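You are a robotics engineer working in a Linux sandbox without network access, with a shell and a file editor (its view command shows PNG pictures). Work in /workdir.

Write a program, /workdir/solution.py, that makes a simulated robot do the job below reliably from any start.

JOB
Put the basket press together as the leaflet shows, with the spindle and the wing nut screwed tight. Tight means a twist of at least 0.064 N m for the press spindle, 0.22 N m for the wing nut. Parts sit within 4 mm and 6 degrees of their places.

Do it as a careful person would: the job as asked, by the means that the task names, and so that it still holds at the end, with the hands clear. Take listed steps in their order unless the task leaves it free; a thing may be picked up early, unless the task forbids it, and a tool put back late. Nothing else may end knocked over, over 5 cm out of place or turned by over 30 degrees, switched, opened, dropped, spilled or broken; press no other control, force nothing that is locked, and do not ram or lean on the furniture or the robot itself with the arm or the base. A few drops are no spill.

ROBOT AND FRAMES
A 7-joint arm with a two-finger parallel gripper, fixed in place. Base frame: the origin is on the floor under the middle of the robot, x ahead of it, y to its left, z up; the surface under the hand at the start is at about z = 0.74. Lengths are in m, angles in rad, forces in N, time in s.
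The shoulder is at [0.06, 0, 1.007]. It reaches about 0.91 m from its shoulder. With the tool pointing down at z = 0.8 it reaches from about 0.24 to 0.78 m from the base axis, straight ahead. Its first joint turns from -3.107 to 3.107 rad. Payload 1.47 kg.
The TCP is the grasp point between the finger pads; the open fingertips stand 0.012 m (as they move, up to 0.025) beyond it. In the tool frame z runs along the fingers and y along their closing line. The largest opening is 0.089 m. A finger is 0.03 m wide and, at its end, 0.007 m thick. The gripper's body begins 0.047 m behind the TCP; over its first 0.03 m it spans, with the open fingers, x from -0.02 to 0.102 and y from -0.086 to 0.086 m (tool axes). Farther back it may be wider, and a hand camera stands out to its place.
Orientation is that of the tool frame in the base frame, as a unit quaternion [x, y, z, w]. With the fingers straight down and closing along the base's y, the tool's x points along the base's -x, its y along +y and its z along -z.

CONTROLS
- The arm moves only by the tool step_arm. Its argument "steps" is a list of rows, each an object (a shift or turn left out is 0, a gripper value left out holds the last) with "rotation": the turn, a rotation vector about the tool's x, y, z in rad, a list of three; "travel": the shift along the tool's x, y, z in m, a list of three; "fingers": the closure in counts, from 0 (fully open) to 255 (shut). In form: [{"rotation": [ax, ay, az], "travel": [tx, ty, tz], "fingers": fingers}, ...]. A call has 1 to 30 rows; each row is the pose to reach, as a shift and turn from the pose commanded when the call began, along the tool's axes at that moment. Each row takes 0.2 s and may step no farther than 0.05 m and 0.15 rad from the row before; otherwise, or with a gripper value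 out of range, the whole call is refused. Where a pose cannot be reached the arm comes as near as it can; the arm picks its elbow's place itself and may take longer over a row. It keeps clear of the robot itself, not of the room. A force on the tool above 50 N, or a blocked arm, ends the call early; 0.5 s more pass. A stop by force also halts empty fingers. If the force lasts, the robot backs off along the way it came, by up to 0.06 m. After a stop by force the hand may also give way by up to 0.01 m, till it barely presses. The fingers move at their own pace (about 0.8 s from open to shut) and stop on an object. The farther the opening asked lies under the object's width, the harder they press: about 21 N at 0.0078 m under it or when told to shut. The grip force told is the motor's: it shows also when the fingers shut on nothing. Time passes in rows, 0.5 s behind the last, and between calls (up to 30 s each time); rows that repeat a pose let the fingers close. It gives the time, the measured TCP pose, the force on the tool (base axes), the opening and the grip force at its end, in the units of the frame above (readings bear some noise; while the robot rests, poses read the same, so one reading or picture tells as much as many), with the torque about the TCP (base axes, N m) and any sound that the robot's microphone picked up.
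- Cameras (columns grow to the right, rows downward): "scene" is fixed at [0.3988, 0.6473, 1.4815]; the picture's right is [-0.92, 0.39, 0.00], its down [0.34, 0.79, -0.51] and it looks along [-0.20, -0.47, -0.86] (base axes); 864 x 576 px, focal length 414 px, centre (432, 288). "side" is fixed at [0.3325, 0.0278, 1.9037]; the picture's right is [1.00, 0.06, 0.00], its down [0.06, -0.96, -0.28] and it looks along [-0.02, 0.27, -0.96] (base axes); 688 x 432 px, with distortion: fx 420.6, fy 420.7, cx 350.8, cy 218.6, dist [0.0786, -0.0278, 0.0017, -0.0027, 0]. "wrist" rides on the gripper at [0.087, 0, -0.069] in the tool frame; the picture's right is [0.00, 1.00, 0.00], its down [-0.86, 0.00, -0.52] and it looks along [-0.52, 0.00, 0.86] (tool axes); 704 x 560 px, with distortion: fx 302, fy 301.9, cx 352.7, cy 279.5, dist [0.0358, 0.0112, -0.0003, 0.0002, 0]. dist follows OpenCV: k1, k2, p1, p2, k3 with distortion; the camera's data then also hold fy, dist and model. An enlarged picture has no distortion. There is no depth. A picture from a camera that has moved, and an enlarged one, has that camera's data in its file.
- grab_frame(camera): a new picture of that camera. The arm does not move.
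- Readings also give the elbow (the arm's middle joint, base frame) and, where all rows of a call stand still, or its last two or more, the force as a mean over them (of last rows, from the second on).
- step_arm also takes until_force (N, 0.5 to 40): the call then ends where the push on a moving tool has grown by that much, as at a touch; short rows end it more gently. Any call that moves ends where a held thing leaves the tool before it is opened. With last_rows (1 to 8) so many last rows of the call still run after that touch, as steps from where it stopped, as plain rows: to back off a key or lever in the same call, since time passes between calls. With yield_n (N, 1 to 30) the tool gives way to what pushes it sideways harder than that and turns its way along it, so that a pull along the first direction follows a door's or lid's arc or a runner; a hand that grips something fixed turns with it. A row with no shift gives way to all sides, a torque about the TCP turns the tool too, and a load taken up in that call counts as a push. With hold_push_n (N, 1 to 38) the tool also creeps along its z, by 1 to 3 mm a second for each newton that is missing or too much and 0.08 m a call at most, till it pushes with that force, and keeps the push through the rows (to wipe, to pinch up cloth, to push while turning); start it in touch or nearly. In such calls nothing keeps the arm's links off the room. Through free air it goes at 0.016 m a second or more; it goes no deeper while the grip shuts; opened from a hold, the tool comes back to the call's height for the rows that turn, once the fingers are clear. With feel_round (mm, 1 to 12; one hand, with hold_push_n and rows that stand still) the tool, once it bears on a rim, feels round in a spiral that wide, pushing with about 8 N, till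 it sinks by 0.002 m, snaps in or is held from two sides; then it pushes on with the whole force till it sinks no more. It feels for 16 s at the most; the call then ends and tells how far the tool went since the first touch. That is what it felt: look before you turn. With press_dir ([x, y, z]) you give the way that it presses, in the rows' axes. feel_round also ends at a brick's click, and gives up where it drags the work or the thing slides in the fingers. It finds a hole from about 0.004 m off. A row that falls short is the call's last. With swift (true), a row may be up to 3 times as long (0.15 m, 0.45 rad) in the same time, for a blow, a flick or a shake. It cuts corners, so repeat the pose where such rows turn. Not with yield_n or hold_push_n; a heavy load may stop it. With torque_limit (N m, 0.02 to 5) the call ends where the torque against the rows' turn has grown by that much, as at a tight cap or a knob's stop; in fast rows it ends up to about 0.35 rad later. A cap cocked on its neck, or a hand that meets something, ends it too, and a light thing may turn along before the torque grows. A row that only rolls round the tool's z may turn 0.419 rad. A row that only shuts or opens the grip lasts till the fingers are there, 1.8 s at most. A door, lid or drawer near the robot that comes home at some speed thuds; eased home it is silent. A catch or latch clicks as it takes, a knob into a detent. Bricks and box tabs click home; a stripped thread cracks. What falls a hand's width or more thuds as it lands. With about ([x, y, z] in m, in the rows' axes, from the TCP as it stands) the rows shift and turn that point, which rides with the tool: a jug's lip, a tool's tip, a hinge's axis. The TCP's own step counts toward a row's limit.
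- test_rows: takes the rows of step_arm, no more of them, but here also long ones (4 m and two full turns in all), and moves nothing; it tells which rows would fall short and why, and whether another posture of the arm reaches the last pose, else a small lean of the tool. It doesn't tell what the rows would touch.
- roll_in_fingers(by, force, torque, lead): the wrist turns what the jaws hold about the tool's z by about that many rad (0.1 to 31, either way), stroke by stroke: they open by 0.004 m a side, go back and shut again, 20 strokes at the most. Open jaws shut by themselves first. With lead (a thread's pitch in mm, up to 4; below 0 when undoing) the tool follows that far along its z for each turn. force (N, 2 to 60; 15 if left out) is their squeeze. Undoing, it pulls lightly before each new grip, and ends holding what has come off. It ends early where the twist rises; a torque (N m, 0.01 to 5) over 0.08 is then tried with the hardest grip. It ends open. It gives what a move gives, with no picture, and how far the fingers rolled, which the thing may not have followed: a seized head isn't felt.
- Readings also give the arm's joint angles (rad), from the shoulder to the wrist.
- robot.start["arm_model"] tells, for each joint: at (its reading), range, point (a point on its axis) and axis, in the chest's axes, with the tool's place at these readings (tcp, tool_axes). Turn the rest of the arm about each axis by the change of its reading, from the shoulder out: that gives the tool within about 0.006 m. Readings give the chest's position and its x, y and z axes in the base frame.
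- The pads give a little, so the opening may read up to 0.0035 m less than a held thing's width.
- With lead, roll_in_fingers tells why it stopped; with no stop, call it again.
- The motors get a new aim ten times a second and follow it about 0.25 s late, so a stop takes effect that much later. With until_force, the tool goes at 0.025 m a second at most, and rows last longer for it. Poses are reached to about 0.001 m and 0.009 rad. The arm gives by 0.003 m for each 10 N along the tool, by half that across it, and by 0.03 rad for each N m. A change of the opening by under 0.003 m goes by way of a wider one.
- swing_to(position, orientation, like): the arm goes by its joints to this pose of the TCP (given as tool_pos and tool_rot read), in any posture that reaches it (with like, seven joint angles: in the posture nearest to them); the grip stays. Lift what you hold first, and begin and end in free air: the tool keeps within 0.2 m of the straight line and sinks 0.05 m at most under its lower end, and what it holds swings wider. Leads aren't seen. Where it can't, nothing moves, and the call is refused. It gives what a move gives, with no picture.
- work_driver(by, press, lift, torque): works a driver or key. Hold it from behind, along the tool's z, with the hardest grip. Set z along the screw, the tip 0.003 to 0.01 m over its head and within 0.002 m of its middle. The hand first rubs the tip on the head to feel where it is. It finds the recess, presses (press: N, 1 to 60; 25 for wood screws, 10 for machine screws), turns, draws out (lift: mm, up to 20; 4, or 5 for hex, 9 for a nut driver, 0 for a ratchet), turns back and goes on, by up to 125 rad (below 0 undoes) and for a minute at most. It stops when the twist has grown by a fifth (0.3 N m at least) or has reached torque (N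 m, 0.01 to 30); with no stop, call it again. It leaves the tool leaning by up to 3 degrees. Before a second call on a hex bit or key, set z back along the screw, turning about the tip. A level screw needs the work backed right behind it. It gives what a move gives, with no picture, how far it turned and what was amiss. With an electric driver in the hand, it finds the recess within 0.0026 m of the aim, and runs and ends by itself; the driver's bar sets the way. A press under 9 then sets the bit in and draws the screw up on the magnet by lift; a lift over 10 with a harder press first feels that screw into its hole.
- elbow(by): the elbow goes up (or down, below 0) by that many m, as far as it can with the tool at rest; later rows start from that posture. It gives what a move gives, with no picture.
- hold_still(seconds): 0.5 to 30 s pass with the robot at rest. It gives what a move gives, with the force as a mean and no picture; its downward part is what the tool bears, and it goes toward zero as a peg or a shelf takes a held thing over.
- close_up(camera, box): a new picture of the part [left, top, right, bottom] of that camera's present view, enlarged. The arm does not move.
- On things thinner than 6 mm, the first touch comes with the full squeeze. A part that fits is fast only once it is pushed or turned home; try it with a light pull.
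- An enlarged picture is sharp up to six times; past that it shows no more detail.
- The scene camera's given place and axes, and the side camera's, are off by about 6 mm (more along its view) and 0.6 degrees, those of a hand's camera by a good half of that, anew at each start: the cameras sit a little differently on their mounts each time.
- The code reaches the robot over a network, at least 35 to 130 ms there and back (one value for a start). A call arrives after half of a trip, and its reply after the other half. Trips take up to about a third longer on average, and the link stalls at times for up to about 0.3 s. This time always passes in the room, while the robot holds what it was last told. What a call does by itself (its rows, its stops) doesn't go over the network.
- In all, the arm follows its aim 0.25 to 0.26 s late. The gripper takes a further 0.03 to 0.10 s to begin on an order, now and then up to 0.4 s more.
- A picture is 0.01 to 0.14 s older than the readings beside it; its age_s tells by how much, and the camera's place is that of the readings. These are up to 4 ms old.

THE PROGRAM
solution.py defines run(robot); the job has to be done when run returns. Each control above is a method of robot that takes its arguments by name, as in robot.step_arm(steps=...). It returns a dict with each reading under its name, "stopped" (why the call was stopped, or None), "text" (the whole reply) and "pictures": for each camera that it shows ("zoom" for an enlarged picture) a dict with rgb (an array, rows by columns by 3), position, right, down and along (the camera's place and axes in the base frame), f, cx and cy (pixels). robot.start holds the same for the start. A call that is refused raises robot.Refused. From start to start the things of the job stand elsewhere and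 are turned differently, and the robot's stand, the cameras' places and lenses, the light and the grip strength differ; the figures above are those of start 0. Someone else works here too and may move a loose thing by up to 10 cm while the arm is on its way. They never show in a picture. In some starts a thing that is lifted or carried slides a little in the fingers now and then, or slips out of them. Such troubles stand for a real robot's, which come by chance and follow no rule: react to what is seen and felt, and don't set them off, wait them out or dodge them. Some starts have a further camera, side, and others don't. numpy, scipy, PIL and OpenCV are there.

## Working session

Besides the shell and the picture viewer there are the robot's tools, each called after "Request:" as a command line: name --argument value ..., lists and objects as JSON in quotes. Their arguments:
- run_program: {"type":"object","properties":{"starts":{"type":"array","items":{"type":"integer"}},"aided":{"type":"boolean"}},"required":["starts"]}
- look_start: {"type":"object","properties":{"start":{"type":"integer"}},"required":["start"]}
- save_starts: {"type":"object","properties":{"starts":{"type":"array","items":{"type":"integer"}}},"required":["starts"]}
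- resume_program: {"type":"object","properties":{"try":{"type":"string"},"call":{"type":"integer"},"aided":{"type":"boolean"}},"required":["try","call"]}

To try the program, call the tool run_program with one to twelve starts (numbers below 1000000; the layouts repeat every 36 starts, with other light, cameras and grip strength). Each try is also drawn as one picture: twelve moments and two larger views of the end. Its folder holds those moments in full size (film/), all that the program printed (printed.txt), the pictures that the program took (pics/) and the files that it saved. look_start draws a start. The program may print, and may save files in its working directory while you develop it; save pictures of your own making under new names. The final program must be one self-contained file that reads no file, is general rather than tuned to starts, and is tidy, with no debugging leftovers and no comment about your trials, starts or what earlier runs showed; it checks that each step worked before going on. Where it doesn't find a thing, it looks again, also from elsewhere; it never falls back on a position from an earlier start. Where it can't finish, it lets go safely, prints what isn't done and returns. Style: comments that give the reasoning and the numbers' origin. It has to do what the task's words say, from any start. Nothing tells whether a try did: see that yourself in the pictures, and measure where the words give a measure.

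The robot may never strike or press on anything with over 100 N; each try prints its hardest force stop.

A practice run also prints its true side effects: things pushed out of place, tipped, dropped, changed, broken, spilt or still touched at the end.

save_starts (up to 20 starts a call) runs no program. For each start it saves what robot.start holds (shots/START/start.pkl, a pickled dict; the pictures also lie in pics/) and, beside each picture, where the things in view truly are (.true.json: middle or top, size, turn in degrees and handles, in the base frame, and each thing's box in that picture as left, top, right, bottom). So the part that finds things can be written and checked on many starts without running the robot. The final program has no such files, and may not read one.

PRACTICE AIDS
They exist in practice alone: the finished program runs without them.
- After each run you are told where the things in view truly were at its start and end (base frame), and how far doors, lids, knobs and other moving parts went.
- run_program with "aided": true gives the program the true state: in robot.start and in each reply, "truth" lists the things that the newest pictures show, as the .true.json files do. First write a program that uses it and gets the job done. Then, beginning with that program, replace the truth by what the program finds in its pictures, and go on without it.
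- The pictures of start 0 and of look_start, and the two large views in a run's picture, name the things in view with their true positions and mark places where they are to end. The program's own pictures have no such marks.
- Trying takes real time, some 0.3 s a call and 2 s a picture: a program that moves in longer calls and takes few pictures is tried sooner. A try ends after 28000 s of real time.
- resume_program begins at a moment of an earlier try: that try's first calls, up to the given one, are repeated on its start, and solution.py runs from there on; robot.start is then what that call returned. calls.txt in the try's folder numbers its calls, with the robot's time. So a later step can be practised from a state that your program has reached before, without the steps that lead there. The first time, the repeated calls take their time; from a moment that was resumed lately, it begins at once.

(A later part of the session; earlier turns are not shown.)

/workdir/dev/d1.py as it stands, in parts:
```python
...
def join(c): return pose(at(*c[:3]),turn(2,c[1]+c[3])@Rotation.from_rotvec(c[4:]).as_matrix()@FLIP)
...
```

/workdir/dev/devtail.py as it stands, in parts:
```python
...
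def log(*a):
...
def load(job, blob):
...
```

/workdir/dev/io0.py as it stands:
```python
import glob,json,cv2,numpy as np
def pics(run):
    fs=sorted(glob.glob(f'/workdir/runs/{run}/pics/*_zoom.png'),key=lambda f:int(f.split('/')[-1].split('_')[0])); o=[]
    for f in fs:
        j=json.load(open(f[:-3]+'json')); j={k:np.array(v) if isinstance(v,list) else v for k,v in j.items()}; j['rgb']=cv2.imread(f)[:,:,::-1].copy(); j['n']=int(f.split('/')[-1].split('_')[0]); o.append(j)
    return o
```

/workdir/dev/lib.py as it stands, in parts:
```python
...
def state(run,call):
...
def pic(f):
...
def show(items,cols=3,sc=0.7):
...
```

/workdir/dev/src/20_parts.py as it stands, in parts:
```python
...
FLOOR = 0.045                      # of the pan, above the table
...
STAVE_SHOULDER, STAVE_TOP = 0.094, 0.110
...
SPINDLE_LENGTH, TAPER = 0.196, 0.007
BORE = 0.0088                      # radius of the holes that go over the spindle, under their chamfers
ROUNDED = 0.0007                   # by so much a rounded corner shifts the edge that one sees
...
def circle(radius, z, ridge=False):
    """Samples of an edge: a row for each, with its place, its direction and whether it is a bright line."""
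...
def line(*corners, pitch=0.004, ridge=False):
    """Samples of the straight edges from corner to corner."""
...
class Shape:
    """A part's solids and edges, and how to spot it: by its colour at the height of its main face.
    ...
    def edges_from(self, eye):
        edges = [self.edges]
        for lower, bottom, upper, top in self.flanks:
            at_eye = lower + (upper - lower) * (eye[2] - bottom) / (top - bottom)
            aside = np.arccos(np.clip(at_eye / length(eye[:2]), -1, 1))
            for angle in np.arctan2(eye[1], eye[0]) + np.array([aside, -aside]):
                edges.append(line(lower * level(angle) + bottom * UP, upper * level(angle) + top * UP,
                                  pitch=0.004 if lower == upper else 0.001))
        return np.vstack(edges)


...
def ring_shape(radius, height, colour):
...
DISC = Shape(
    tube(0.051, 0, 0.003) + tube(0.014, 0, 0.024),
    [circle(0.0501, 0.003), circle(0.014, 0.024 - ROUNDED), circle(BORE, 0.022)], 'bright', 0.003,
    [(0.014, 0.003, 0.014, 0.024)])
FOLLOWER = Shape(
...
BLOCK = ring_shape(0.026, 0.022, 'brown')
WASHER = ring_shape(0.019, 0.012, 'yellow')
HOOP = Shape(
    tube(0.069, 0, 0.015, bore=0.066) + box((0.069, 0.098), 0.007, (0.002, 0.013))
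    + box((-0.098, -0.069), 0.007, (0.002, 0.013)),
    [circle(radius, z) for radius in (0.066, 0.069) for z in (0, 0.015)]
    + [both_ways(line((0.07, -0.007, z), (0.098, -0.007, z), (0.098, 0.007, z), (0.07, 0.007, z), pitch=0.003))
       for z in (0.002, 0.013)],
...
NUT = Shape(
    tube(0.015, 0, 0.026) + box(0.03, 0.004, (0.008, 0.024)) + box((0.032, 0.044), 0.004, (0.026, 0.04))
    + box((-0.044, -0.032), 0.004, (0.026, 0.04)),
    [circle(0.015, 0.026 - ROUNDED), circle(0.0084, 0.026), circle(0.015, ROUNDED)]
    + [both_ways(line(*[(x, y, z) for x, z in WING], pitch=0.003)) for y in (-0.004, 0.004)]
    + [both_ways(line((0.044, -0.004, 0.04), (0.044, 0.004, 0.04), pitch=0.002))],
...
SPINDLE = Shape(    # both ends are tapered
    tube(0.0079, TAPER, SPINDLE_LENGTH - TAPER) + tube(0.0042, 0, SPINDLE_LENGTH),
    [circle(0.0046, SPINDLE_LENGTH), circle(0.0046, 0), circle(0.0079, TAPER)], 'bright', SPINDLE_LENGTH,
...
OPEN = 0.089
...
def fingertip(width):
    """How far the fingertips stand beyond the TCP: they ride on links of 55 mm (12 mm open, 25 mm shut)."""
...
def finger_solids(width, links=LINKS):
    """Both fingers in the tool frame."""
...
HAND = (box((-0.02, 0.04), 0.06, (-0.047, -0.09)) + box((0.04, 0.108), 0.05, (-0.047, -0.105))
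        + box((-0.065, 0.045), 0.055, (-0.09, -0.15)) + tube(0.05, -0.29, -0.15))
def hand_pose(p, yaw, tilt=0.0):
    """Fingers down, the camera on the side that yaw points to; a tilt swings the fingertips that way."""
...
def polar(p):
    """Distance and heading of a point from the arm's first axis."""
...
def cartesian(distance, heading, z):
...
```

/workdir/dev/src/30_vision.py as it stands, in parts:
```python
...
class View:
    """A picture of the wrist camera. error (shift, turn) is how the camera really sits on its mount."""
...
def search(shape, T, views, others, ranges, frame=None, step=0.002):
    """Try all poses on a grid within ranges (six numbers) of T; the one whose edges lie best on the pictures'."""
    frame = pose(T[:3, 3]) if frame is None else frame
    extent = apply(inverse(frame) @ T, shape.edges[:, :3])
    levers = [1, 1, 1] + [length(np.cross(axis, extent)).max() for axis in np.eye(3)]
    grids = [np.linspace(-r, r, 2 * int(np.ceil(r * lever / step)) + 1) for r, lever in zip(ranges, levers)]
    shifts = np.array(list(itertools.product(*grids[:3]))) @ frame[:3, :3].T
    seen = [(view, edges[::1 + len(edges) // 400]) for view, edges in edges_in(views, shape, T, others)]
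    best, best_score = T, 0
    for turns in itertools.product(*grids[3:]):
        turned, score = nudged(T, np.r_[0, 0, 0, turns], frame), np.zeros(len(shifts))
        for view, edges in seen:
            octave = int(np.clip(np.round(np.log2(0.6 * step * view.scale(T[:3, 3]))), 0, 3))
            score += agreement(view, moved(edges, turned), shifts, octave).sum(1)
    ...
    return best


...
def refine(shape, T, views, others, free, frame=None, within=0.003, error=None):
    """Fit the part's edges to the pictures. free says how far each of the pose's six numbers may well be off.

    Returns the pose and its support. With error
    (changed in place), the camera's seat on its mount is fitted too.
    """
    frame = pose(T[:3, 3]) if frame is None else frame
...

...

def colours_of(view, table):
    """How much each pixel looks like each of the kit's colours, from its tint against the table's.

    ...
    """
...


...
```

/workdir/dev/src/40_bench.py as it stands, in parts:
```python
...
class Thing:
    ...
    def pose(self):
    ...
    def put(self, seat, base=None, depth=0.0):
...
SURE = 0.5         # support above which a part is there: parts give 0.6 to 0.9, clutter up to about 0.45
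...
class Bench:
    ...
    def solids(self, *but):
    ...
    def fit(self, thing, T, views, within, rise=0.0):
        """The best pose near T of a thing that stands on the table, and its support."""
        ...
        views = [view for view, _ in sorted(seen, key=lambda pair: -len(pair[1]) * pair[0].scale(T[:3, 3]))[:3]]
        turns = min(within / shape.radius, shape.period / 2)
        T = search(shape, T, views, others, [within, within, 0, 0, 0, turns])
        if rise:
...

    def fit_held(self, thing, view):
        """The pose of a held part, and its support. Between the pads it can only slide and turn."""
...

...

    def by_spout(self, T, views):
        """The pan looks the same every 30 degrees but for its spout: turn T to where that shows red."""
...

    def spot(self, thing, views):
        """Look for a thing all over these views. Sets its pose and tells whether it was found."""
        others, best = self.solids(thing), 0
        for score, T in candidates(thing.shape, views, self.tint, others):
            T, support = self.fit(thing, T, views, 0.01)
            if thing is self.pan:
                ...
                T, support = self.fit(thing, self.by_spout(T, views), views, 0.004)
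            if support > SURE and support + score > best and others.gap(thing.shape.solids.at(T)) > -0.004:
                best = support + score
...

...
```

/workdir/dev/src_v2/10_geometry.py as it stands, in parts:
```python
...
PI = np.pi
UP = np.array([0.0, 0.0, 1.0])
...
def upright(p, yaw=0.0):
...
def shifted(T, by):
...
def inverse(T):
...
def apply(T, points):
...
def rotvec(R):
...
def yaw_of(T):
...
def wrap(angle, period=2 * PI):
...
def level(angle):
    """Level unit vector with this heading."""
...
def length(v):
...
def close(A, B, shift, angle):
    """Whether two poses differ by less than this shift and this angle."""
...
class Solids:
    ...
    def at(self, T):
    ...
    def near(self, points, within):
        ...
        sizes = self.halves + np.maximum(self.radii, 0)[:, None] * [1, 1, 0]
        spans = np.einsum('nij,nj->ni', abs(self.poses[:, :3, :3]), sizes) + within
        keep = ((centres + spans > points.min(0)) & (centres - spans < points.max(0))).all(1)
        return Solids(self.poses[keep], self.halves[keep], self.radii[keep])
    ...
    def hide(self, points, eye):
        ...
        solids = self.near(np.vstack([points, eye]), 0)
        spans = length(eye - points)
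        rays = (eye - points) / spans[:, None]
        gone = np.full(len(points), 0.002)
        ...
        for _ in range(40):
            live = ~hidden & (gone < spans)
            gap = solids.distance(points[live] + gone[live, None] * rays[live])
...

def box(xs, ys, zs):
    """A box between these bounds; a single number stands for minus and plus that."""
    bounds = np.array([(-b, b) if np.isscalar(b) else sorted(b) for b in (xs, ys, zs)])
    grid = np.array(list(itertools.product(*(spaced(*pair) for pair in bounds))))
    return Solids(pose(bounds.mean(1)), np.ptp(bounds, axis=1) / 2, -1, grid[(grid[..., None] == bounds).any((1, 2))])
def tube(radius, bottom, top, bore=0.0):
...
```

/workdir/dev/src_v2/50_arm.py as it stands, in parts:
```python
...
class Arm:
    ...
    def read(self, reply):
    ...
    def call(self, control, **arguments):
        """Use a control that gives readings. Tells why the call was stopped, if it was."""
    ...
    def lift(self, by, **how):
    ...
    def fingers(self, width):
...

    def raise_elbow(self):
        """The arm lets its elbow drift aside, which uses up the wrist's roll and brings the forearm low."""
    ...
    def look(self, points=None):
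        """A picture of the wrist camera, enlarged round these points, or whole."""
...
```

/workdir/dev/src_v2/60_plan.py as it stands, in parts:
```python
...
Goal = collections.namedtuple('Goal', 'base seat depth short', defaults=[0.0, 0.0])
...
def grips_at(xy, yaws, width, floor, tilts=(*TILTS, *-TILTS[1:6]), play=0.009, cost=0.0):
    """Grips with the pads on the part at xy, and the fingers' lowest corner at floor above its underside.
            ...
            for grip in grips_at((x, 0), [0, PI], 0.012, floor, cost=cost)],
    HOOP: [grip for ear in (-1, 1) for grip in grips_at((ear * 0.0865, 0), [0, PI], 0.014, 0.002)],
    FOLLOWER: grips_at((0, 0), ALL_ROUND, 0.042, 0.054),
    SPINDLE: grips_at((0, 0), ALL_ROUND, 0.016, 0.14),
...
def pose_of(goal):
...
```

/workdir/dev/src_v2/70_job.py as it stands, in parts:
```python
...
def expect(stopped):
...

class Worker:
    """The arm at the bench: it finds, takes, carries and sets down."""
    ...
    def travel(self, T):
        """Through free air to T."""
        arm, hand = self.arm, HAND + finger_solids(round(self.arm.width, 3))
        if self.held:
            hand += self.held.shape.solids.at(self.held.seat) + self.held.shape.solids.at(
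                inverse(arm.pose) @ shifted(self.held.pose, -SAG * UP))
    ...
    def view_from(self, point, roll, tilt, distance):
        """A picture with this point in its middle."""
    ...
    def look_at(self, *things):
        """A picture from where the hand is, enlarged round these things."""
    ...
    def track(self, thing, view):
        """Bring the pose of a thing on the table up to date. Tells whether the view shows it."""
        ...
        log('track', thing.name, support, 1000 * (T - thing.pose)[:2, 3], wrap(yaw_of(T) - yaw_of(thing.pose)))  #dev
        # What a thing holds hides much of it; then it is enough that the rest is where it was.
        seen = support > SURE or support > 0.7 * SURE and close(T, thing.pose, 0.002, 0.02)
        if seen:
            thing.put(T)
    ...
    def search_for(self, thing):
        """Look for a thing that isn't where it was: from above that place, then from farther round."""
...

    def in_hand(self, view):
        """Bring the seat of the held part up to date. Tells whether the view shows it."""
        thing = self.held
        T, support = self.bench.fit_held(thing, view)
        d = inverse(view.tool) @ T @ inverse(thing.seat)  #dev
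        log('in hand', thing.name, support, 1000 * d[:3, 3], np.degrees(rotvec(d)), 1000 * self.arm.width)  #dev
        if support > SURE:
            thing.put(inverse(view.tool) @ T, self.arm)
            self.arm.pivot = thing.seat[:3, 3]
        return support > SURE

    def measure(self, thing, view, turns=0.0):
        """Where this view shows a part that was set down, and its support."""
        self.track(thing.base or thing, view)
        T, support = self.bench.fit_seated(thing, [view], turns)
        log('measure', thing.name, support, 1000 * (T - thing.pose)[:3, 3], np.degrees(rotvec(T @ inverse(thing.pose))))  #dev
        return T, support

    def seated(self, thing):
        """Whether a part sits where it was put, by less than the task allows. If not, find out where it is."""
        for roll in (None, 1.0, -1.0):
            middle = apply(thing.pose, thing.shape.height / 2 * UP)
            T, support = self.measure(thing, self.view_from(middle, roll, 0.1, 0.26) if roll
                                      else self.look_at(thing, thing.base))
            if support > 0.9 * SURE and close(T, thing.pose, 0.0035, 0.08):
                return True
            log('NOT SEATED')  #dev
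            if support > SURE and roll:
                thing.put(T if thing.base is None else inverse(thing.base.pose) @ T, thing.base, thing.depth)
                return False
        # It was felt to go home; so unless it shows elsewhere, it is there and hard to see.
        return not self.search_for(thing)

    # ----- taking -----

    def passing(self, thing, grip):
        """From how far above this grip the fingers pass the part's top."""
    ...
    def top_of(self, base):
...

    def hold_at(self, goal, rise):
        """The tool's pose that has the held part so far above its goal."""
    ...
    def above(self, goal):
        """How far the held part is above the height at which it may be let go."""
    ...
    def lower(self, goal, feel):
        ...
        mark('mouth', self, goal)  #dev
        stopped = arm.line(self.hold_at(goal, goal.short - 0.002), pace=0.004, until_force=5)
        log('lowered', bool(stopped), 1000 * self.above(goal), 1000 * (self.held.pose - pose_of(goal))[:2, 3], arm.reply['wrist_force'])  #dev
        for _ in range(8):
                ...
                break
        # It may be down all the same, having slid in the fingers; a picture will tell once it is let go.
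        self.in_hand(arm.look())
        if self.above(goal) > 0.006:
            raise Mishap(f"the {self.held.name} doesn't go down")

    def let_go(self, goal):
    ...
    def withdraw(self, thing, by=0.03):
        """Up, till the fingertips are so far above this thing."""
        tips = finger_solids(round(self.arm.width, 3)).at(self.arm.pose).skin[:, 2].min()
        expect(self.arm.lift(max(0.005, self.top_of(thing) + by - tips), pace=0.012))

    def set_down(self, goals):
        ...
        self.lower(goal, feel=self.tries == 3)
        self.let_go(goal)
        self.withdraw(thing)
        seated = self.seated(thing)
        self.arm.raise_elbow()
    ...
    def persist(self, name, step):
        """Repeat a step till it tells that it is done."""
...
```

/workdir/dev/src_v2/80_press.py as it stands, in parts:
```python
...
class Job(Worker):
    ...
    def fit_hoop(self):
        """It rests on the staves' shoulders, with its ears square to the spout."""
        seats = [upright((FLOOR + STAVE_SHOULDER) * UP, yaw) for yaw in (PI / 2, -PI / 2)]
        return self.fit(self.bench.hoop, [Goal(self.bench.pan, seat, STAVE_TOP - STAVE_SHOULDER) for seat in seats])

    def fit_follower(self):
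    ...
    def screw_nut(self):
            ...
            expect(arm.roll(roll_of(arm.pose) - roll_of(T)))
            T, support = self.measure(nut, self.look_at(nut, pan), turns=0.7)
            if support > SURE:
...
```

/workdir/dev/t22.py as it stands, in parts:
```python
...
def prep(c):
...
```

View /workdir/dev/b.jpg

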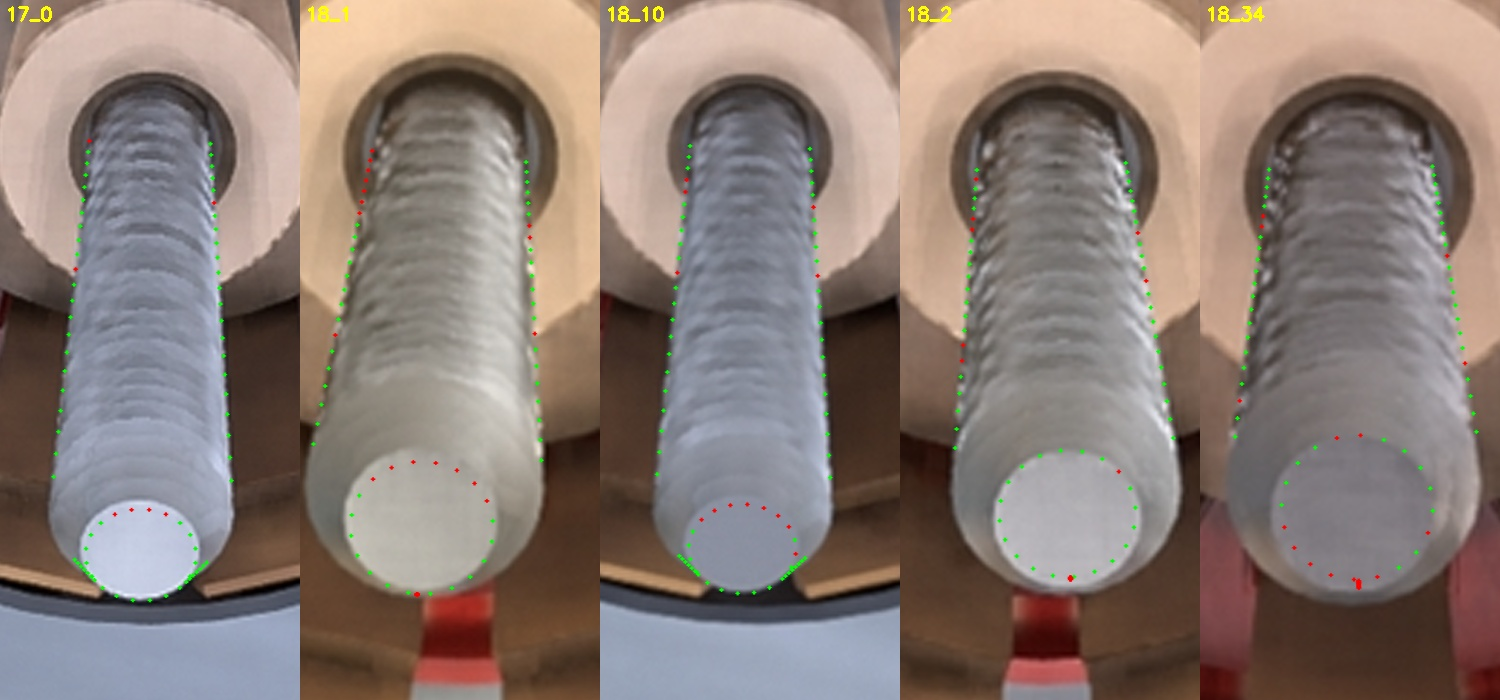

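```bash
cd /workdir/dev && grep -n -A40 '== step the wing nut' ../runs/018_start32/log.txt | cut -c1-200 | sed -n 1,62p | grep -v -e track -e way -e '== ' ; cat > t24.py <<'E'
from lib import *
cases=[c for c in pickle.load(open('held.pkl','rb')) if c['name']=='wing nut' and c['first']]
for c in cases:
    job,_=state(c['run'],c['state']); view=View(pic(c['file']),c['width'],job.arm.error); T=view.tool@inverse(job.grip.seat); o=job.bench.solids(job.held)
    S=search(NUT,T,[view],o,[0,0,0.005,0,0,1.0],T); F,s=refine(NUT,S,[view],o,[.001,.001,.003,.02,.02,.05],S,.002)
    print(c['run'],c['call'],job.grip.skew,round(s,2),wrap(yaw_of(F)-yaw_of(T)).round(2),c['width'])
E
python3 t24.py; cat t11.py
```

```text
228-[431 796] take wing nut [ 0.867 -0.12   0.74 ] pick [ 0.81  -0.147  0.774 -0.09  -0.    -0.489 -0.   ] place [ 0.569  1.544  0.774  0.026 -0.    -0.489 -0.   ] None
230-[439 810] gripped 29.40 [-0.162 -0.493  1.256] [-0.8, -1.8, 1.6] 28.10
232-[442 816] in hand wing nut 0.42 [-1.379  0.001  1.409] [-0.125  2.133  0.295] 29.40
233-[442 816] MISHAP the wing nut the wing nut doesn't sit in the fingers as it was taken 29.40 [0.558 0.38  1.034] [-0.8, -0.4, -2.0]
237-[447 819] in hand wing nut 0.48 [-2.019  0.05   1.89 ] [-0.01   2.449 -0.143] 29.40
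238-[447 819] MISHAP the wing nut the wing nut doesn't sit in the fingers as it was taken 29.40 [0.561 0.376 1.036] [-0.1, -0.6, -1.1]
242-[452 821] in hand wing nut 0.42 [-1.951 -0.251  2.226] [ 0.037  1.362 -0.279] 29.40
243-[452 821] MISHAP the wing nut the wing nut doesn't sit in the fingers as it was taken 29.40 [0.56  0.377 1.035] [0.4, -0.2, -2.4]
247-[457 827] in hand wing nut 0.51 [0.381 0.018 0.781] [-0.087  0.023 -0.067] 29.40
248-[462 833] lowered False -0.96 [0.858 0.37 ] [0.0, -0.1, 1.5]
250-[465 836] measure wing nut 0.54 [ 0.152 -0.069  0.044] [-0.316 -0.362 -2.29 ]
252-[465 836] take wing nut [0.076 0.576 0.74 ] pick [ 0.576  1.543  0.77  -0.099  0.     0.     0.   ] place [ 0.633  0.647  0.98   0.092  0.     0.    -0.   ] pan
254-[472 845] gripped 30.00 [-0.405  0.188 -0.141] [0.6, -0.2, -1.1] 27.20
256-[475 851] in hand wing nut 0.46 [-0.494  0.083 -0.827] [-0.1  3.8  0.1] 30.00
257-[475 851] MISHAP the wing nut the wing nut doesn't sit in the fingers as it was taken 30.00 [0.567 0.382 1.032] [0.8, -0.3, -2.0]
261-[480 854] in hand wing nut 0.42 [ 0.054  0.239 -0.34 ] [-0.02   0.15   0.244] 30.00
262-[480 854] MISHAP the wing nut the wing nut doesn't sit in the fingers as it was taken 30.00 [0.564 0.381 1.032] [0.3, 0.1, -1.7]
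266-[485 857] in hand wing nut 0.41 [ 0.051  0.138 -0.185] [-0.093 -0.732 -0.079] 30.00
267-[485 857] MISHAP the wing nut the wing nut doesn't sit in the fingers as it was taken 30.00 [0.566 0.383 1.03 ] [0.4, 0.1, -2.5]
271-[490 863] in hand wing nut 0.56 [-0.022  0.213 -0.507] [0.011 0.669 0.578] 30.00
272-[495 870] lowered True 0.10 [ 0.92  -0.324] [0.0, 0.8, 0.2]
274-[498 873] measure wing nut 0.91 [ 0.049  0.052 -0.425] [ 0.99  -0.278  0.193]
276-[498 873] take wing nut [0.076 0.574 0.74 ] pick [ 0.575  1.544  0.77  -0.049  0.     0.    -0.   ] place [ 0.633  0.647  0.98   0.092  0.     0.    -0.   ] pan
278-[503 880] gripped 30.00 [-0.117  0.042 -0.179] [-0.4, -0.3, -0.2] 27.60
280-[506 885] in hand wing nut 0.78 [ 0.097  0.247 -0.5  ] [ 0.083 -0.662 -0.181] 30.00
282-[511 891] lowered True 8.50 [0.048 0.863] [-1.5, -0.8, -3.5]
283-[512 893] pushed None 0.60 [-0.657  0.3  ] [-2.0, -1.7, 3.4]
285-[515 896] measure wing nut 0.85 [-0.176  0.029  0.159] [ 0.584 -0.798 -0.425]
288-[517 897] measure wing nut 0.82 [-0.207  0.032 -0.173] [ 0.573 -0.867 -0.409]
017_start0 406 0.0 0.8 0.0 0.0299
017_start19 391 0.0 0.78 0.0 0.0298
017_start20 442 0.0 0.82 -0.0 0.03
017_start24 426 0.0 0.82 0.0 0.030199999999999998
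018_start1 428 0.0 0.81 -0.0 0.0296
018_start10 443 0.0 0.81 0.01 0.03
018_start2 391 0.0 0.74 0.01 0.03
018_start28 437 0.0 0.8 0.0 0.0299
018_start29 441 0.0 0.82 -0.0 0.0298
018_start31 421 0.0 0.77 0.01 0.030199999999999998
018_start32 442 0.9 0.77 -0.36 0.0294
018_start32 475 0.0 0.74 -0.07 0.03
018_start32 506 0.0 0.81 0.0 0.03
018_start34 420 0.0 0.76 -0.0 0.03
018_start4 415 0.0 0.79 0.0 0.0299
from lib import *
import sys,os
def dry(job,verbose=False):
    b=job.bench
    def pick(thing,grip,goal):
        A=thing.pose@spin(grip.skew)@grip.seat; B=pose_of(goal)@grip.seat; pl=Plan(b,thing)
        lean=np.degrees(PI-lean_of(A))
        if verbose or goal.base is not b.pan or lean>30: print(f'   {thing.name[:8]:8} r{polar(thing.pose[:3,3])[0]:.2f} lean {lean:.0f} skew {grip.skew} w{grip.width:.3f} roll {to_joint_like(A)[3]:.1f}>{to_joint_like(B)[3]:.1f} crowd {pl.crowding(A,grip.opening):.2f} {pl.crowding(B,grip.width+LET_GO):.2f} {"" if goal.base is b.pan else "FERRY "+str(np.round(polar(pose_of(goal)[:3,3]),2))} t {time.time()-job.t0:.1f}')
        thing.put(goal.seat,goal.base,goal.depth); job.last=goal
    def fit(thing,goals):
        job.t0=time.time(); job.pick_for(thing,goals); return job.last.base is b.pan
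    job.pick=pick; job.fit=fit
    r,h=polar(b.pan.pose[:3,3])
    if r>.635: b.pan.put(shifted(b.pan.pose,(.625-r)*level(h)))
    for name,step in job.steps():
        if name.startswith('tightening the sp'): b.spindle.put(pose(SPINDLE_HOME*UP),b.pan)
        if not step.__name__.startswith('fit_'): continue
        if name.startswith('stave') and all(s in job.fitted for s in b.staves): continue
        if name=='the drain disc' and b.disc in job.fitted: continue
        try:
            for _ in range(5):
                if step(): break
            else: print('  LOOP',name); return False
        except GiveUp as e: print('   GIVEUP',e, round(time.time()-job.t0,1)); return False
        job.fitted=b.within(b.pan)
    return True
def bench_job(s):
    tint,err,seats,room,table=pickle.load(open(f'/tmp/bench{s}.pkl','rb'))
    job=Job(Fake()); b=job.bench; b.room,b.table=room,table
    for t,seat in zip(b.things,seats): t.seat=seat
    return job
if __name__=='__main__':
    for a in sys.argv[1:]:
        print(a)
        dry(state(*a.split(':'))[0] if ':' in a else bench_job(int(a)))
```

```bash
cd /workdir/dev && python3 - <<'E'
import glob,re,numpy as np,collections
M=collections.defaultdict(list)
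for d in sorted(glob.glob('../runs/018_start*')):
    cur=None
    for l in open(d+'/log.txt'):
        m=re.match(r'\[\d+ \d+\] take (.*?) \[',l)
        if m: name=m[1]
        m=re.match(r'\[\d+ \d+\] lowered (\w+) (\S+)',l)
        if m: cur=[m[1][0]+str(round(float(m[2])))]; M[name].append(cur)
        m=re.match(r'\[\d+ \d+\] pushed .*? (-?\d+\.\d\d) \[',l)
        if m: cur.append(str(round(float(m[1]))))
for k,v in M.items(): print(k,dict(collections.Counter('>'.join(x) for x in v)))
E
```

```text
drain disc {'F-1': 9, 'T-1': 1, 'F-2': 1, 'F0': 1, 'T1': 1, 'T6>6': 1}
stave {'F0': 51, 'T0': 39, 'T17>4>0': 1, 'T17>3': 1, 'T17>10>0': 1, 'F-1': 14, 'T-1': 6, 'T18>4>0': 1, 'T16>0': 1, 'T1': 4, 'T18>5>0': 1, 'T18>3>0': 1, 'T16>5>0': 1, 'T17>2': 1, 'T18>6>0': 1, 'T16>7>-1': 1, 'T16>4>-1': 1, 'F1': 3, 'T15>-1': 1, 'T18>10>0': 1, 'T17>5>0': 2, 'T17>0': 1, 'T18>1': 1, 'T19>4>-1': 1}
hoop {'T1': 1, 'F-1': 2, 'F0': 5, 'T0': 3, 'F1': 1}
follower {'F0': 7, 'T0': 2, 'F1': 1}
spindle {'T0': 6, 'F0': 1, 'T89>80>72>69>68': 1, 'T45>38>38': 1, 'T38>25>23': 1, 'T2': 1, 'T-1': 2}
block {'T60>51>34>19': 1, 'T0': 1, 'T60>44>27>13': 1, 'T54>47>32>18>4>-1': 1, 'F-2': 6, 'F0': 6, 'F1': 1, 'T59>47>32>17': 1}
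washer {'F0': 3, 'T1': 1, 'T0': 3, 'F-1': 1, 'T-2': 1}
wing nut {'T10>1': 2, 'T0': 3, 'T1': 2, 'T8>0': 1, 'F-1': 1, 'T8>1': 1, 'T9>0': 1}
```

```bash
cd /workdir/dev && python3 - <<'E'
def sub(p,a,b):
    s=open(p).read(); assert s.count(a)==1,(p,a,s.count(a)); open(p,'w').write(s.replace(a,b))
p='src/20_parts.py'
sub(p,'''            aside = np.arccos(np.clip(at_eye / length(eye[:2]), -1, 1))
            for angle in np.arctan2(eye[1], eye[0]) + np.array([aside, -aside]):
                edges.append(line(lower * level(angle) + bottom * UP, upper * level(angle) + top * UP,
                                  pitch=0.004 if lower == upper else 0.001))
''','''            if abs(at_eye) < length(eye[:2]):
                for angle in np.arctan2(eye[1], eye[0]) + np.arccos(at_eye / length(eye[:2])) * np.array([1, -1]):
                    edges.append(line(lower * level(angle) + bottom * UP, upper * level(angle) + top * UP,
                                      pitch=0.004 if lower == upper else 0.001))
''')
s=open(p).read(); open(p,'w').write(s.replace('0.0046','0.0049').replace("tube(0.0042, 0, SPINDLE_LENGTH)","tube(0.0045, 0, SPINDLE_LENGTH)"))

p='src/10_geometry.py'
sub(p,'''def box(xs, ys, zs):
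    """A box between these bounds; a single number stands for minus and plus that."""
    bounds = np.array([(-b, b) if np.isscalar(b) else sorted(b) for b in (xs, ys, zs)])
''','''def spans(ranges):
    """Rows of a lower and an upper bound; a single number stands for minus and plus that."""
    return np.array([(-one, one) if np.isscalar(one) else sorted(one) for one in ranges])


def box(xs, ys, zs):
    bounds = spans([xs, ys, zs])
''')
s=open(p).read()
s=s.replace("spans = np.einsum('nij,nj->ni', abs(self.poses[:, :3, :3]), sizes) + within","reach = np.einsum('nij,nj->ni', abs(self.poses[:, :3, :3]), sizes) + within").replace("((centres + spans > points.min(0)) & (centres - spans < points.max(0)))","((centres + reach > points.min(0)) & (centres - reach < points.max(0)))")
s=s.replace("spans = length(eye - points)\n        rays = (eye - points) / spans[:, None]","ways = length(eye - points)\n        rays = (eye - points) / ways[:, None]").replace("(gone < spans)","(gone < ways)")
open(p,'w').write(s)

p='src/30_vision.py'
sub(p,'''    """Try all poses on a grid within ranges (six numbers) of T; the one whose edges lie best on the pictures'."""''','''    """Try all poses on a grid within six ranges of T; the one whose edges lie best on the pictures'."""''')
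sub(p,'''    grids = [np.linspace(-r, r, 2 * int(np.ceil(r * lever / step)) + 1) for r, lever in zip(ranges, levers)]
''','''    grids = [np.linspace(low, high, 2 * int(np.ceil((high - low) / 2 * lever / step)) + 1)
             for (low, high), lever in zip(spans(ranges), levers)]
''')
sub(p,'''    Returns the pose and its support. With error
    (changed in place), the camera's seat on its mount is fitted too.
''','''    Returns the pose and its support. With error (changed in place), the camera's seat on its mount is fitted too.
''')
sub(p,'''def colours_of(view, table):''','''def likeliest(fits, gain):
    """Of these fits, the likeliest first, a later one is believed only if its support is better by gain."""
    return fits[np.argmax([support - k * gain for k, (_, support) in enumerate(fits)])]


def colours_of(view, table):''')

p='src/40_bench.py'
sub(p,'''        turns = min(within / shape.radius, shape.period / 2)
''','''        turns = shape.period / 2 if thing is self.nut else min(within / shape.radius, shape.period / 2)
''')
s=open(p).read(); a=s.index('    def fit_held'); b=s.index('    def by_spout')
s=s[:a]+'''    def fit_held(self, thing, view, hold):
        """The pose of a held part that reaches so far into the fingers, and its support.

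        Between the pads it can slide down and swing about the closing line; the nut can also turn on its hub.
        A slide toward the camera would hardly show, so none is looked for.
        """
        T, shape, others = view.tool @ thing.seat, thing.shape, self.solids(thing)
        jaws = upright(view.tool[:3, 3], np.arctan2(view.tool[1, 1], view.tool[0, 1]) - PI / 2)
        if thing is self.nut:
            T = search(shape, T, [view], others, [0, 0, 0, 0, 0, 0.6], T)
        slid = search(shape, T, [view], others, [0, 0, (-hold, 0.008), 0, 0, 0], jaws, 0.001)
        swung = search(shape, T, [view], others, [0, 0, (-hold, 0.008), 0, 0.3, 0], jaws)
        swung = search(shape, swung, [view], others, [0, 0, 0.004, 0, 0.04, 0], jaws, 0.001)
        return likeliest([refine(shape, start, [view], others, [0.001, 0.001, 0.003, 0.01, 0.05, 0.01], jaws, 0.002)
                          for start in (T, slid, swung)], 0.03)

    def fit_seated(self, thing, views, turns=0.0):
        """The pose of a part that was set into its seat, and its support. It may have stuck higher up, or askew."""
        T, shape, others = thing.pose, thing.shape, self.solids(thing)
        T = search(shape, T, views, others, [0, 0, 0, 0, 0, turns])
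        stuck = search(shape, T, views, others, [0, 0, (0.004, np.clip(thing.depth, 0.02, 0.06)), 0, 0, 0], step=0.001)
        askew = search(shape, T, views, others, [0, 0, (0.002, 0.02), 0.14, 0.14, 0])
        return likeliest([refine(shape, start, views, others, [0.0015, 0.0015, 0.003, 0.03, 0.03, 0.03])
                          for start in (T, stuck, askew)], 0.06)

'''+s[b:]
open(p,'w').write(s)
sub(p,'''        others, best = self.solids(thing), 0
''','''        others, best = self.solids(thing), 0
        enough = 1.4 * SURE if thing is self.spindle else SURE         # two long lines are found all too easily
''')
sub(p,"if support > SURE and support + score > best and","if support > enough and support + score > best and")

p='src/50_arm.py'
sub(p,'''    def raise_elbow(self):''','''    def untangle(self, empty):
        """A wrist that is bent backward may come forward by half a turn of the forearm, and then meets its stop.

        So an empty hand is brought back to the usual posture by the joints, high above everything; a hand
        that holds something only when it has come to that.
        """
        joints = self.reply['joint angles']
        if (any if empty else all)([abs(joints[4]) > PI / 2, joints[5] < 0.2]):
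            self.lift(max(0.01, 1.17 - self.pose[2, 3]))
            heading = polar(self.pose[:3, 3])[1]
            T = hand_pose(cartesian(0.5, heading, 1.2), heading)
            log('swing from', np.array(joints), np.array(self.reply['joint angles']))  #dev
            self.call('swing_to', position=T[:3, 3].tolist(), orientation=Rotation.from_matrix(T[:3, :3]).as_quat().tolist(),
                      like=[heading, 0, 0, 1.6, 0, 1.6, 0])
            log('swung to', np.array(self.reply['joint angles']), self.reply['stopped'])  #dev

    def raise_elbow(self):''')

p='src/70_job.py'
sub(p,'''        arm, hand = self.arm, HAND + finger_solids(round(self.arm.width, 3))
''','''        arm, hand = self.arm, HAND + finger_solids(round(self.arm.width, 3))
        arm.untangle(empty=not self.held)
''')
s=open(p).read(); a=s.index('    def in_hand'); b=s.index('    # ----- taking -----')
s=s[:a]+'''    def in_hand(self, view):
        """Bring the seat of the held part up to date. Tells whether the view shows it."""
        thing = self.held
        T, support = self.bench.fit_held(thing, view, self.top_of(thing) - self.tips())
        d = inverse(view.tool) @ T @ inverse(thing.seat)  #dev
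        log('in hand', thing.name, support, 1000 * d[:3, 3], np.degrees(rotvec(d)), 1000 * self.arm.width)  #dev
        seen = believed(T, support, view.tool @ thing.seat)
        if seen:
            thing.put(inverse(view.tool) @ T, self.arm)
            self.arm.pivot = thing.seat[:3, 3]
        return seen

    def measure(self, thing, views, turns=0.0):
        """Where these views show a part that was set down, and its support."""
        self.track(thing.base or thing, views[-1])
        T, support = self.bench.fit_seated(thing, views, turns)
        log('measure', thing.name, support, 1000 * (T - thing.pose)[:3, 3], np.degrees(rotvec(T @ inverse(thing.pose))))  #dev
        return T, support

    def seated(self, thing):
        """Whether a part sits where it was put, by less than the task allows. If not, find out where it is."""
        views = []
        for roll in (None, 1.0, -1.0):
            middle = apply(thing.pose, thing.shape.height / 2 * UP)
            views.append(self.view_from(middle, roll, 0.1, 0.26) if roll else self.look_at(thing, thing.base))
            T, support = self.measure(thing, views[-2:])
            if support > SURE and close(T, thing.pose, 0.0035, 0.08):
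                return True
            log('NOT SEATED')  #dev
        if support > SURE:
            thing.put(T if thing.base is None else inverse(thing.base.pose) @ T, thing.base, thing.depth)
            return False
        # It was felt to go home; so unless it shows elsewhere, it is there and hard to see.
        return not self.search_for(thing)

'''+s[b:]
open(p,'w').write(s)
sub(p,'''        # What a thing holds hides much of it; then it is enough that the rest is where it was.
        seen = support > SURE or support > 0.7 * SURE and close(T, thing.pose, 0.002, 0.02)
''','''        seen = believed(T, support, thing.pose)
''')
sub(p,'''class Worker:''','''def believed(T, support, expected):
    """Whether a fit is to be believed. Of a thing that is just where it was expected, less need show."""
    return support > SURE or support > 0.7 * SURE and close(T, expected, 0.002, 0.02)


class Worker:''')
sub(p,'''    def hold_at(self, goal, rise):''','''    def tips(self):
        """The height of the fingers' lowest corner."""
        return finger_solids(round(self.arm.width, 3)).at(self.arm.pose).skin[:, 2].min()

    def hold_at(self, goal, rise):''')
sub(p,'''        tips = finger_solids(round(self.arm.width, 3)).at(self.arm.pose).skin[:, 2].min()
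        expect(self.arm.lift(max(0.005, self.top_of(thing) + by - tips), pace=0.012))''','''        expect(self.arm.lift(max(0.005, self.top_of(thing) + by - self.tips()), pace=0.012))''')
sub(p,'''        stopped = arm.line(self.hold_at(goal, goal.short - 0.002), pace=0.004, until_force=5)
''','''        # On till it bears, even if it has slid less in the fingers than it seemed to.
        slid = max(0, (self.hold_at(goal, 0) - pose_of(goal) @ self.grip.seat)[2, 3])
        stopped = arm.line(self.hold_at(goal, goal.short - 0.002 if goal.short else -0.004 - slid), pace=0.004, until_force=5)
''')
sub(p,'''        # It may be down all the same, having slid in the fingers; a picture will tell once it is let go.
        self.in_hand(arm.look())
        if self.above(goal) > 0.006:
''','''        # It may be down all the same, having slid in the fingers; and if it is well guided, it will go on by itself.
        self.in_hand(arm.look())
        if self.above(goal) > max(0.006, goal.depth - 0.045):
''')
sub(p,'''        self.let_go(goal)
        self.withdraw(thing)
''','''        left = max(0, self.above(goal))
        self.let_go(goal)
        self.withdraw(thing, 0.03 + left)
''')

p='src/60_plan.py'
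sub(p,'''    HOOP: [grip for ear in (-1, 1) for grip in grips_at((ear * 0.0865, 0), [0, PI], 0.014, 0.002)],
''','''    # By an ear; with the ring behind the fingers, the camera sees little of it.
    HOOP: [grip for ear, yaw, cost in ((-1, 0, 0), (1, PI, 0), (-1, PI, 0.5), (1, 0, 0.5))
           for grip in grips_at((ear * 0.0865, 0), [yaw], 0.014, 0.002, cost=cost)],
''')

p='src/80_press.py'
sub(p,'''        seats = [upright((FLOOR + STAVE_SHOULDER) * UP, yaw) for yaw in (PI / 2, -PI / 2)]
        return self.fit(self.bench.hoop, [Goal(self.bench.pan, seat, STAVE_TOP - STAVE_SHOULDER) for seat in seats])
''','''        pan, hoop = self.bench.pan, self.bench.hoop
        goals = [Goal(pan, upright((FLOOR + STAVE_SHOULDER) * UP, yaw), STAVE_TOP - STAVE_SHOULDER)
                 for yaw in (PI / 2, -PI / 2)]
        for goal in goals:
            if hoop.base is pan and self.tries < 4 and abs(yaw_of(inverse(goal.seat) @ hoop.seat)) < 0.08:
                return self.press_hoop(goal)
        return self.fit(hoop, goals)

    def press_hoop(self, goal):
        """The hoop has stuck on the tenons: press it down with the shut fingertips where it stands highest."""
        arm, hoop = self.arm, self.bench.hoop
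        self.tries += 1
        top = max(apply(hoop.pose, circle(0.066, HOOP.height)[:, :3]), key=lambda point: point[2])
        T = hand_pose(top + fingertip(0) * UP, polar(top)[1])
        arm.fingers(0)
        self.travel(shifted(T, 0.02 * UP))
        arm.line(shifted(T, -0.025 * UP), pace=0.004, until_force=12)
        log('pressed', 1000 * (arm.pose - T)[2, 3], arm.reply['wrist_force'])  #dev
        hoop.put(goal.seat, goal.base, goal.depth)
        self.withdraw(hoop, 0.05)
        arm.fingers(OPEN)
        return self.seated(hoop)
''')
sub(p,"self.measure(nut, self.look_at(nut, pan), turns=0.7)","self.measure(nut, [self.look_at(nut, pan)], turns=0.7)")
E
cat > t25.py <<'E'
"""regression of the real in_hand / measure"""
from lib import *
import sys
from multiprocessing import Pool
from t22 import prep
def held(c):
    job,_=state(c['run'],c['state']); view=View(pic(c['file']),c['width'],job.arm.error); thing=job.held
    job.arm.told=view.tool; job.arm.bias=np.zeros(3); job.arm.width=c['width']; thing.seat=inverse(job.grip.seat); T=thing.pose
    t=time.time(); F,s=job.bench.fit_held(thing,view,job.top_of(thing)-job.tips())
    return s,1000*((F@inverse(T)@view.tool)-view.tool)[:3,3],np.degrees(rotvec(F@inverse(T))),time.time()-t
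def seat(c):
    job,thing,view=prep(c); t=time.time(); F,s=job.bench.fit_seated(thing,[view])
    return s,1000*(F-thing.pose)[:3,3],np.degrees(rotvec(F@inverse(thing.pose))),time.time()-t
if __name__=='__main__':
  for f,fn in (('held.pkl',held),('seated.pkl',seat)):
    cases=[c for c in pickle.load(open(f,'rb')) if (c['first'] or fn is seat) and (len(sys.argv)<2 or c['name'] in sys.argv[1:])]
    R=Pool(2).map(fn,cases); S=collections.defaultdict(list); print(f)
    for c,(s,p,a,t) in zip(cases,R):
        S[c['name']].append((s,p[2],length(a),t))
        if s<.6 or length(p)>(4 if fn is held else 2.5) or length(a)>2: print('  ',c['run'][1:3],c['run'][9:].ljust(2),c['call'],c['name'][:5],f'{s:.2f} xy{length(p[:2]):.1f} z{p[2]:.1f} r{length(a):.1f}')
    for k,v in S.items(): print(k,len(v),np.percentile(v,[0,50,100],axis=0).T.round(2).tolist())
E
time python3 t25.py
```

```text
held.pkl
   17 19 304 spind 0.58 xy0.5 z-0.2 r1.5
   17 19 391 wing  0.83 xy0.5 z-4.7 r9.4
   17 20 256 stave 0.83 xy0.6 z-32.5 r0.3
   17 29 241 stave 0.82 xy0.1 z-4.7 r0.3
   18 10 299 hoop 0.52 xy0.6 z-6.7 r0.6
   18 28 29 drain 0.81 xy0.5 z-5.4 r4.2
   18 29 384 block 0.74 xy1.3 z-5.9 r0.1
   18 32 442 wing  0.77 xy2.2 z-1.9 r20.5
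   18 32 475 wing  0.73 xy0.4 z0.1 r4.4
   18 34 401 washe 0.96 xy0.2 z-4.9 r0.2
   18 35 274 stave 0.78 xy0.6 z-6.1 r0.5
   18 35 293 hoop 0.60 xy0.3 z-3.1 r1.9
   18 4  354 block 0.67 xy1.3 z-5.9 r0.5
drain disc 22 [[0.72, 0.81, 0.93], [-5.43, 0.96, 2.74], [0.08, 0.25, 4.15], [0.11, 0.12, 0.17]]
stave 208 [[0.74, 0.84, 0.91], [-32.53, -0.18, 1.35], [0.03, 0.22, 0.99], [0.1, 0.11, 0.17]]
hoop 17 [[0.52, 0.86, 0.92], [-6.67, 0.18, 1.84], [0.1, 0.35, 1.93], [0.14, 0.16, 0.24]]
follower 15 [[0.72, 0.76, 0.82], [-1.66, -0.24, 0.85], [0.04, 0.17, 0.55], [0.13, 0.16, 0.22]]
spindle 15 [[0.58, 0.7, 0.75], [-2.2, -0.17, 1.45], [0.06, 0.3, 1.5], [0.14, 0.15, 0.2]]
block 26 [[0.62, 0.7, 0.77], [-5.92, -0.23, 0.93], [0.04, 0.3, 1.39], [0.1, 0.11, 0.15]]
washer 13 [[0.69, 0.8, 0.96], [-4.94, -0.63, 0.0], [0.05, 0.42, 1.56], [0.11, 0.12, 0.16]]
wing nut 15 [[0.73, 0.8, 0.83], [-4.67, -0.27, 0.5], [0.09, 0.66, 20.49], [0.12, 0.13, 0.18]]
seated.pkl
   17 32 51 drain 0.89 xy2.5 z0.4 r0.2
   18 3  295 hoop 0.83 xy0.6 z8.1 r7.2
   18 3  312 follo 0.83 xy2.6 z0.2 r0.1
   18 3  390 spind 0.44 xy0.2 z4.1 r0.2
   18 3  392 spind -0.03 xy0.0 z0.2 r0.1
   18 3  394 spind 0.44 xy0.7 z4.1 r8.7
   18 34 409 washe 0.97 xy0.5 z-2.9 r0.3
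   18 35 303 hoop 0.80 xy2.2 z7.9 r7.4
   18 35 305 hoop 0.69 xy0.8 z10.5 r4.9
drain disc 24 [[0.85, 0.89, 0.92], [-0.03, 0.64, 1.04], [0.02, 0.15, 0.41], [0.06, 0.06, 0.14]]
stave 208 [[0.62, 0.71, 0.84], [-0.96, 0.06, 0.9], [0.03, 0.27, 1.07], [0.08, 0.09, 0.17]]
hoop 18 [[0.69, 0.91, 0.94], [-0.44, 0.26, 10.53], [0.1, 0.49, 7.38], [0.13, 0.14, 0.18]]
follower 15 [[0.83, 0.87, 0.91], [-0.33, 0.17, 0.56], [0.01, 0.09, 0.23], [0.1, 0.12, 0.19]]
spindle 17 [[-0.03, 0.77, 0.86], [0.16, 0.69, 4.09], [0.05, 0.17, 8.71], [0.17, 0.19, 0.28]]
block 26 [[0.67, 0.77, 0.83], [-0.7, 0.07, 0.48], [0.1, 0.27, 0.97], [0.08, 0.09, 0.12]]
washer 13 [[0.86, 0.93, 0.98], [-2.93, -0.93, -0.2], [0.11, 0.29, 0.59], [0.07, 0.08, 0.1]]
wing nut 15 [[0.81, 0.84, 0.91], [-1.29, -0.15, 0.27], [0.16, 1.02, 1.27], [0.07, 0.1, 0.14]]
real	1m24.833s
user	2m33.052s
sys	0m9.624s
```

```bash
cd /workdir/dev && cat > t26.py <<'E'
from lib import *
from t22 import prep
H=pickle.load(open('held.pkl','rb')); S=pickle.load(open('seated.pkl','rb'))
def load_all(name):
    out=[]
    for c in H:
        if c['name']==name and c['first']:
            job,_=state(c['run'],c['state']); v=View(pic(c['file']),c['width'],job.arm.error); out.append(('h',v,v.tool@job.held.seat,job.bench.solids(job.held),v.tool@inverse(job.grip.seat)))
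    for c in S:
        if c['name']==name:
            job,thing,v=prep(c); out.append(('s',v,thing.pose,job.bench.solids(thing),thing.pose))
    return out[::1+len(out)//30]
def test(label,shape,data):
    r=collections.defaultdict(list)
    for k,v,T,o,N in data:
        F,s=refine(shape,T,[v],o,[.0015,.0015,.003,.02,.02,.02]); r[k].append((s,1000*(F-N)[2,3]))
    print(label,{k:(np.mean(v,0)[0].round(3),np.median(v,0)[1].round(2)) for k,v in r.items()})
d=load_all('drain disc')
for r in (.0501,.0505):
  for z in (.003,.002):
    for low in (0,1):
        test(f'disc {r} {z} {low}',Shape(tube(r,0,z)+tube(0.014,0,0.024),[circle(r,z),circle(0.014, 0.024 - ROUNDED), circle(BORE, 0.022)]+[circle(r,0)]*low,'',0,[(0.014, 0.003, 0.014, 0.024)]),d)
d=load_all('washer')
for r in (.0185,.0188,.019):
    for b in (.0088,.0092):
        test(f'washer {r} {b}',Shape(tube(r,0,.012),[circle(r,.012-ROUNDED),circle(r,ROUNDED),circle(b,.012-.0018)],'',0,[(r,0,r,.012)]),d)
d=load_all('block')
for r in (.0255,.0258,.026):
    for b in (.0088,.0092):
        test(f'block {r} {b}',Shape(tube(r,0,.022),[circle(r,.022-ROUNDED),circle(r,ROUNDED),circle(b,.022-.0018)],'',0,[(r,0,r,.022)]),d)
E
python3 t26.py | sed 's/np.float64//g'
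```

```text
disc 0.0501 0.003 0 {'h': ((0.837), (1.06)), 's': ((0.893), (0.78))}
disc 0.0501 0.003 1 {'h': ((0.858), (1.06)), 's': ((0.902), (0.81))}
disc 0.0501 0.002 0 {'h': ((0.827), (1.94)), 's': ((0.885), (1.62))}
disc 0.0501 0.002 1 {'h': ((0.857), (2.02)), 's': ((0.9), (1.8))}
disc 0.0505 0.003 0 {'h': ((0.842), (0.19)), 's': ((0.899), (-0.53))}
disc 0.0505 0.003 1 {'h': ((0.862), (0.19)), 's': ((0.908), (-0.52))}
disc 0.0505 0.002 0 {'h': ((0.835), (0.95)), 's': ((0.891), (0.31))}
disc 0.0505 0.002 1 {'h': ((0.863), (1.14)), 's': ((0.903), (0.43))}
washer 0.0185 0.0088 {'h': ((0.819), (1.07)), 's': ((0.92), (1.03))}
washer 0.0185 0.0092 {'h': ((0.816), (0.88)), 's': ((0.919), (0.98))}
washer 0.0188 0.0088 {'h': ((0.814), (-0.08)), 's': ((0.927), (0.36))}
washer 0.0188 0.0092 {'h': ((0.814), (-0.08)), 's': ((0.927), (0.23))}
washer 0.019 0.0088 {'h': ((0.811), (-0.76)), 's': ((0.926), (-0.9))}
washer 0.019 0.0092 {'h': ((0.812), (-0.8)), 's': ((0.928), (-1.05))}
block 0.0255 0.0088 {'h': ((0.705), (1.0)), 's': ((0.777), (2.05))}
block 0.0255 0.0092 {'h': ((0.705), (1.0)), 's': ((0.779), (1.98))}
block 0.0258 0.0088 {'h': ((0.704), (0.37)), 's': ((0.775), (0.81))}
block 0.0258 0.0092 {'h': ((0.704), (0.37)), 's': ((0.774), (0.83))}
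block 0.026 0.0088 {'h': ((0.7), (-0.08)), 's': ((0.78), (0.06))}
block 0.026 0.0092 {'h': ((0.7), (-0.08)), 's': ((0.778), (0.02))}
```

```bash
cd /workdir/dev && python3 - <<'E'
def sub(p,a,b):
    s=open(p).read(); assert s.count(a)==1,(p,a,s.count(a)); open(p,'w').write(s.replace(a,b))
p='src/20_parts.py'
sub(p,'''    tube(0.051, 0, 0.003) + tube(0.014, 0, 0.024),
    [circle(0.0501, 0.003), circle(0.014, 0.024 - ROUNDED), circle(BORE, 0.022)], 'bright', 0.003,
    [(0.014, 0.003, 0.014, 0.024)])''','''    tube(0.0505, 0, 0.003) + tube(0.014, 0, 0.024),
    [circle(0.0505, 0), circle(0.0505, 0.003), circle(0.014, 0.024 - ROUNDED), circle(BORE, 0.022)],
    'bright', 0.003, [(0.014, 0.003, 0.014, 0.024)])''')
sub(p,"ring_shape(0.019, 0.012","ring_shape(0.0188, 0.012")
E
cat > x2.py <<'E'

def experiment(job, goal):
    job.persist('stave', job.fit_stave)
    print(open('log.txt').read())
E
python3 build.py dev 018_start9 54 x=x2.py; ls ../runs/018_start9 | head -5; head -3 ../runs/018_start9/calls.txt
```

```text
1821 lines
calls.txt
film
film.png
log.txt
pics
1 1.2 s step_arm
2 2.7 s step_arm
3 4.3 s step_arm
```

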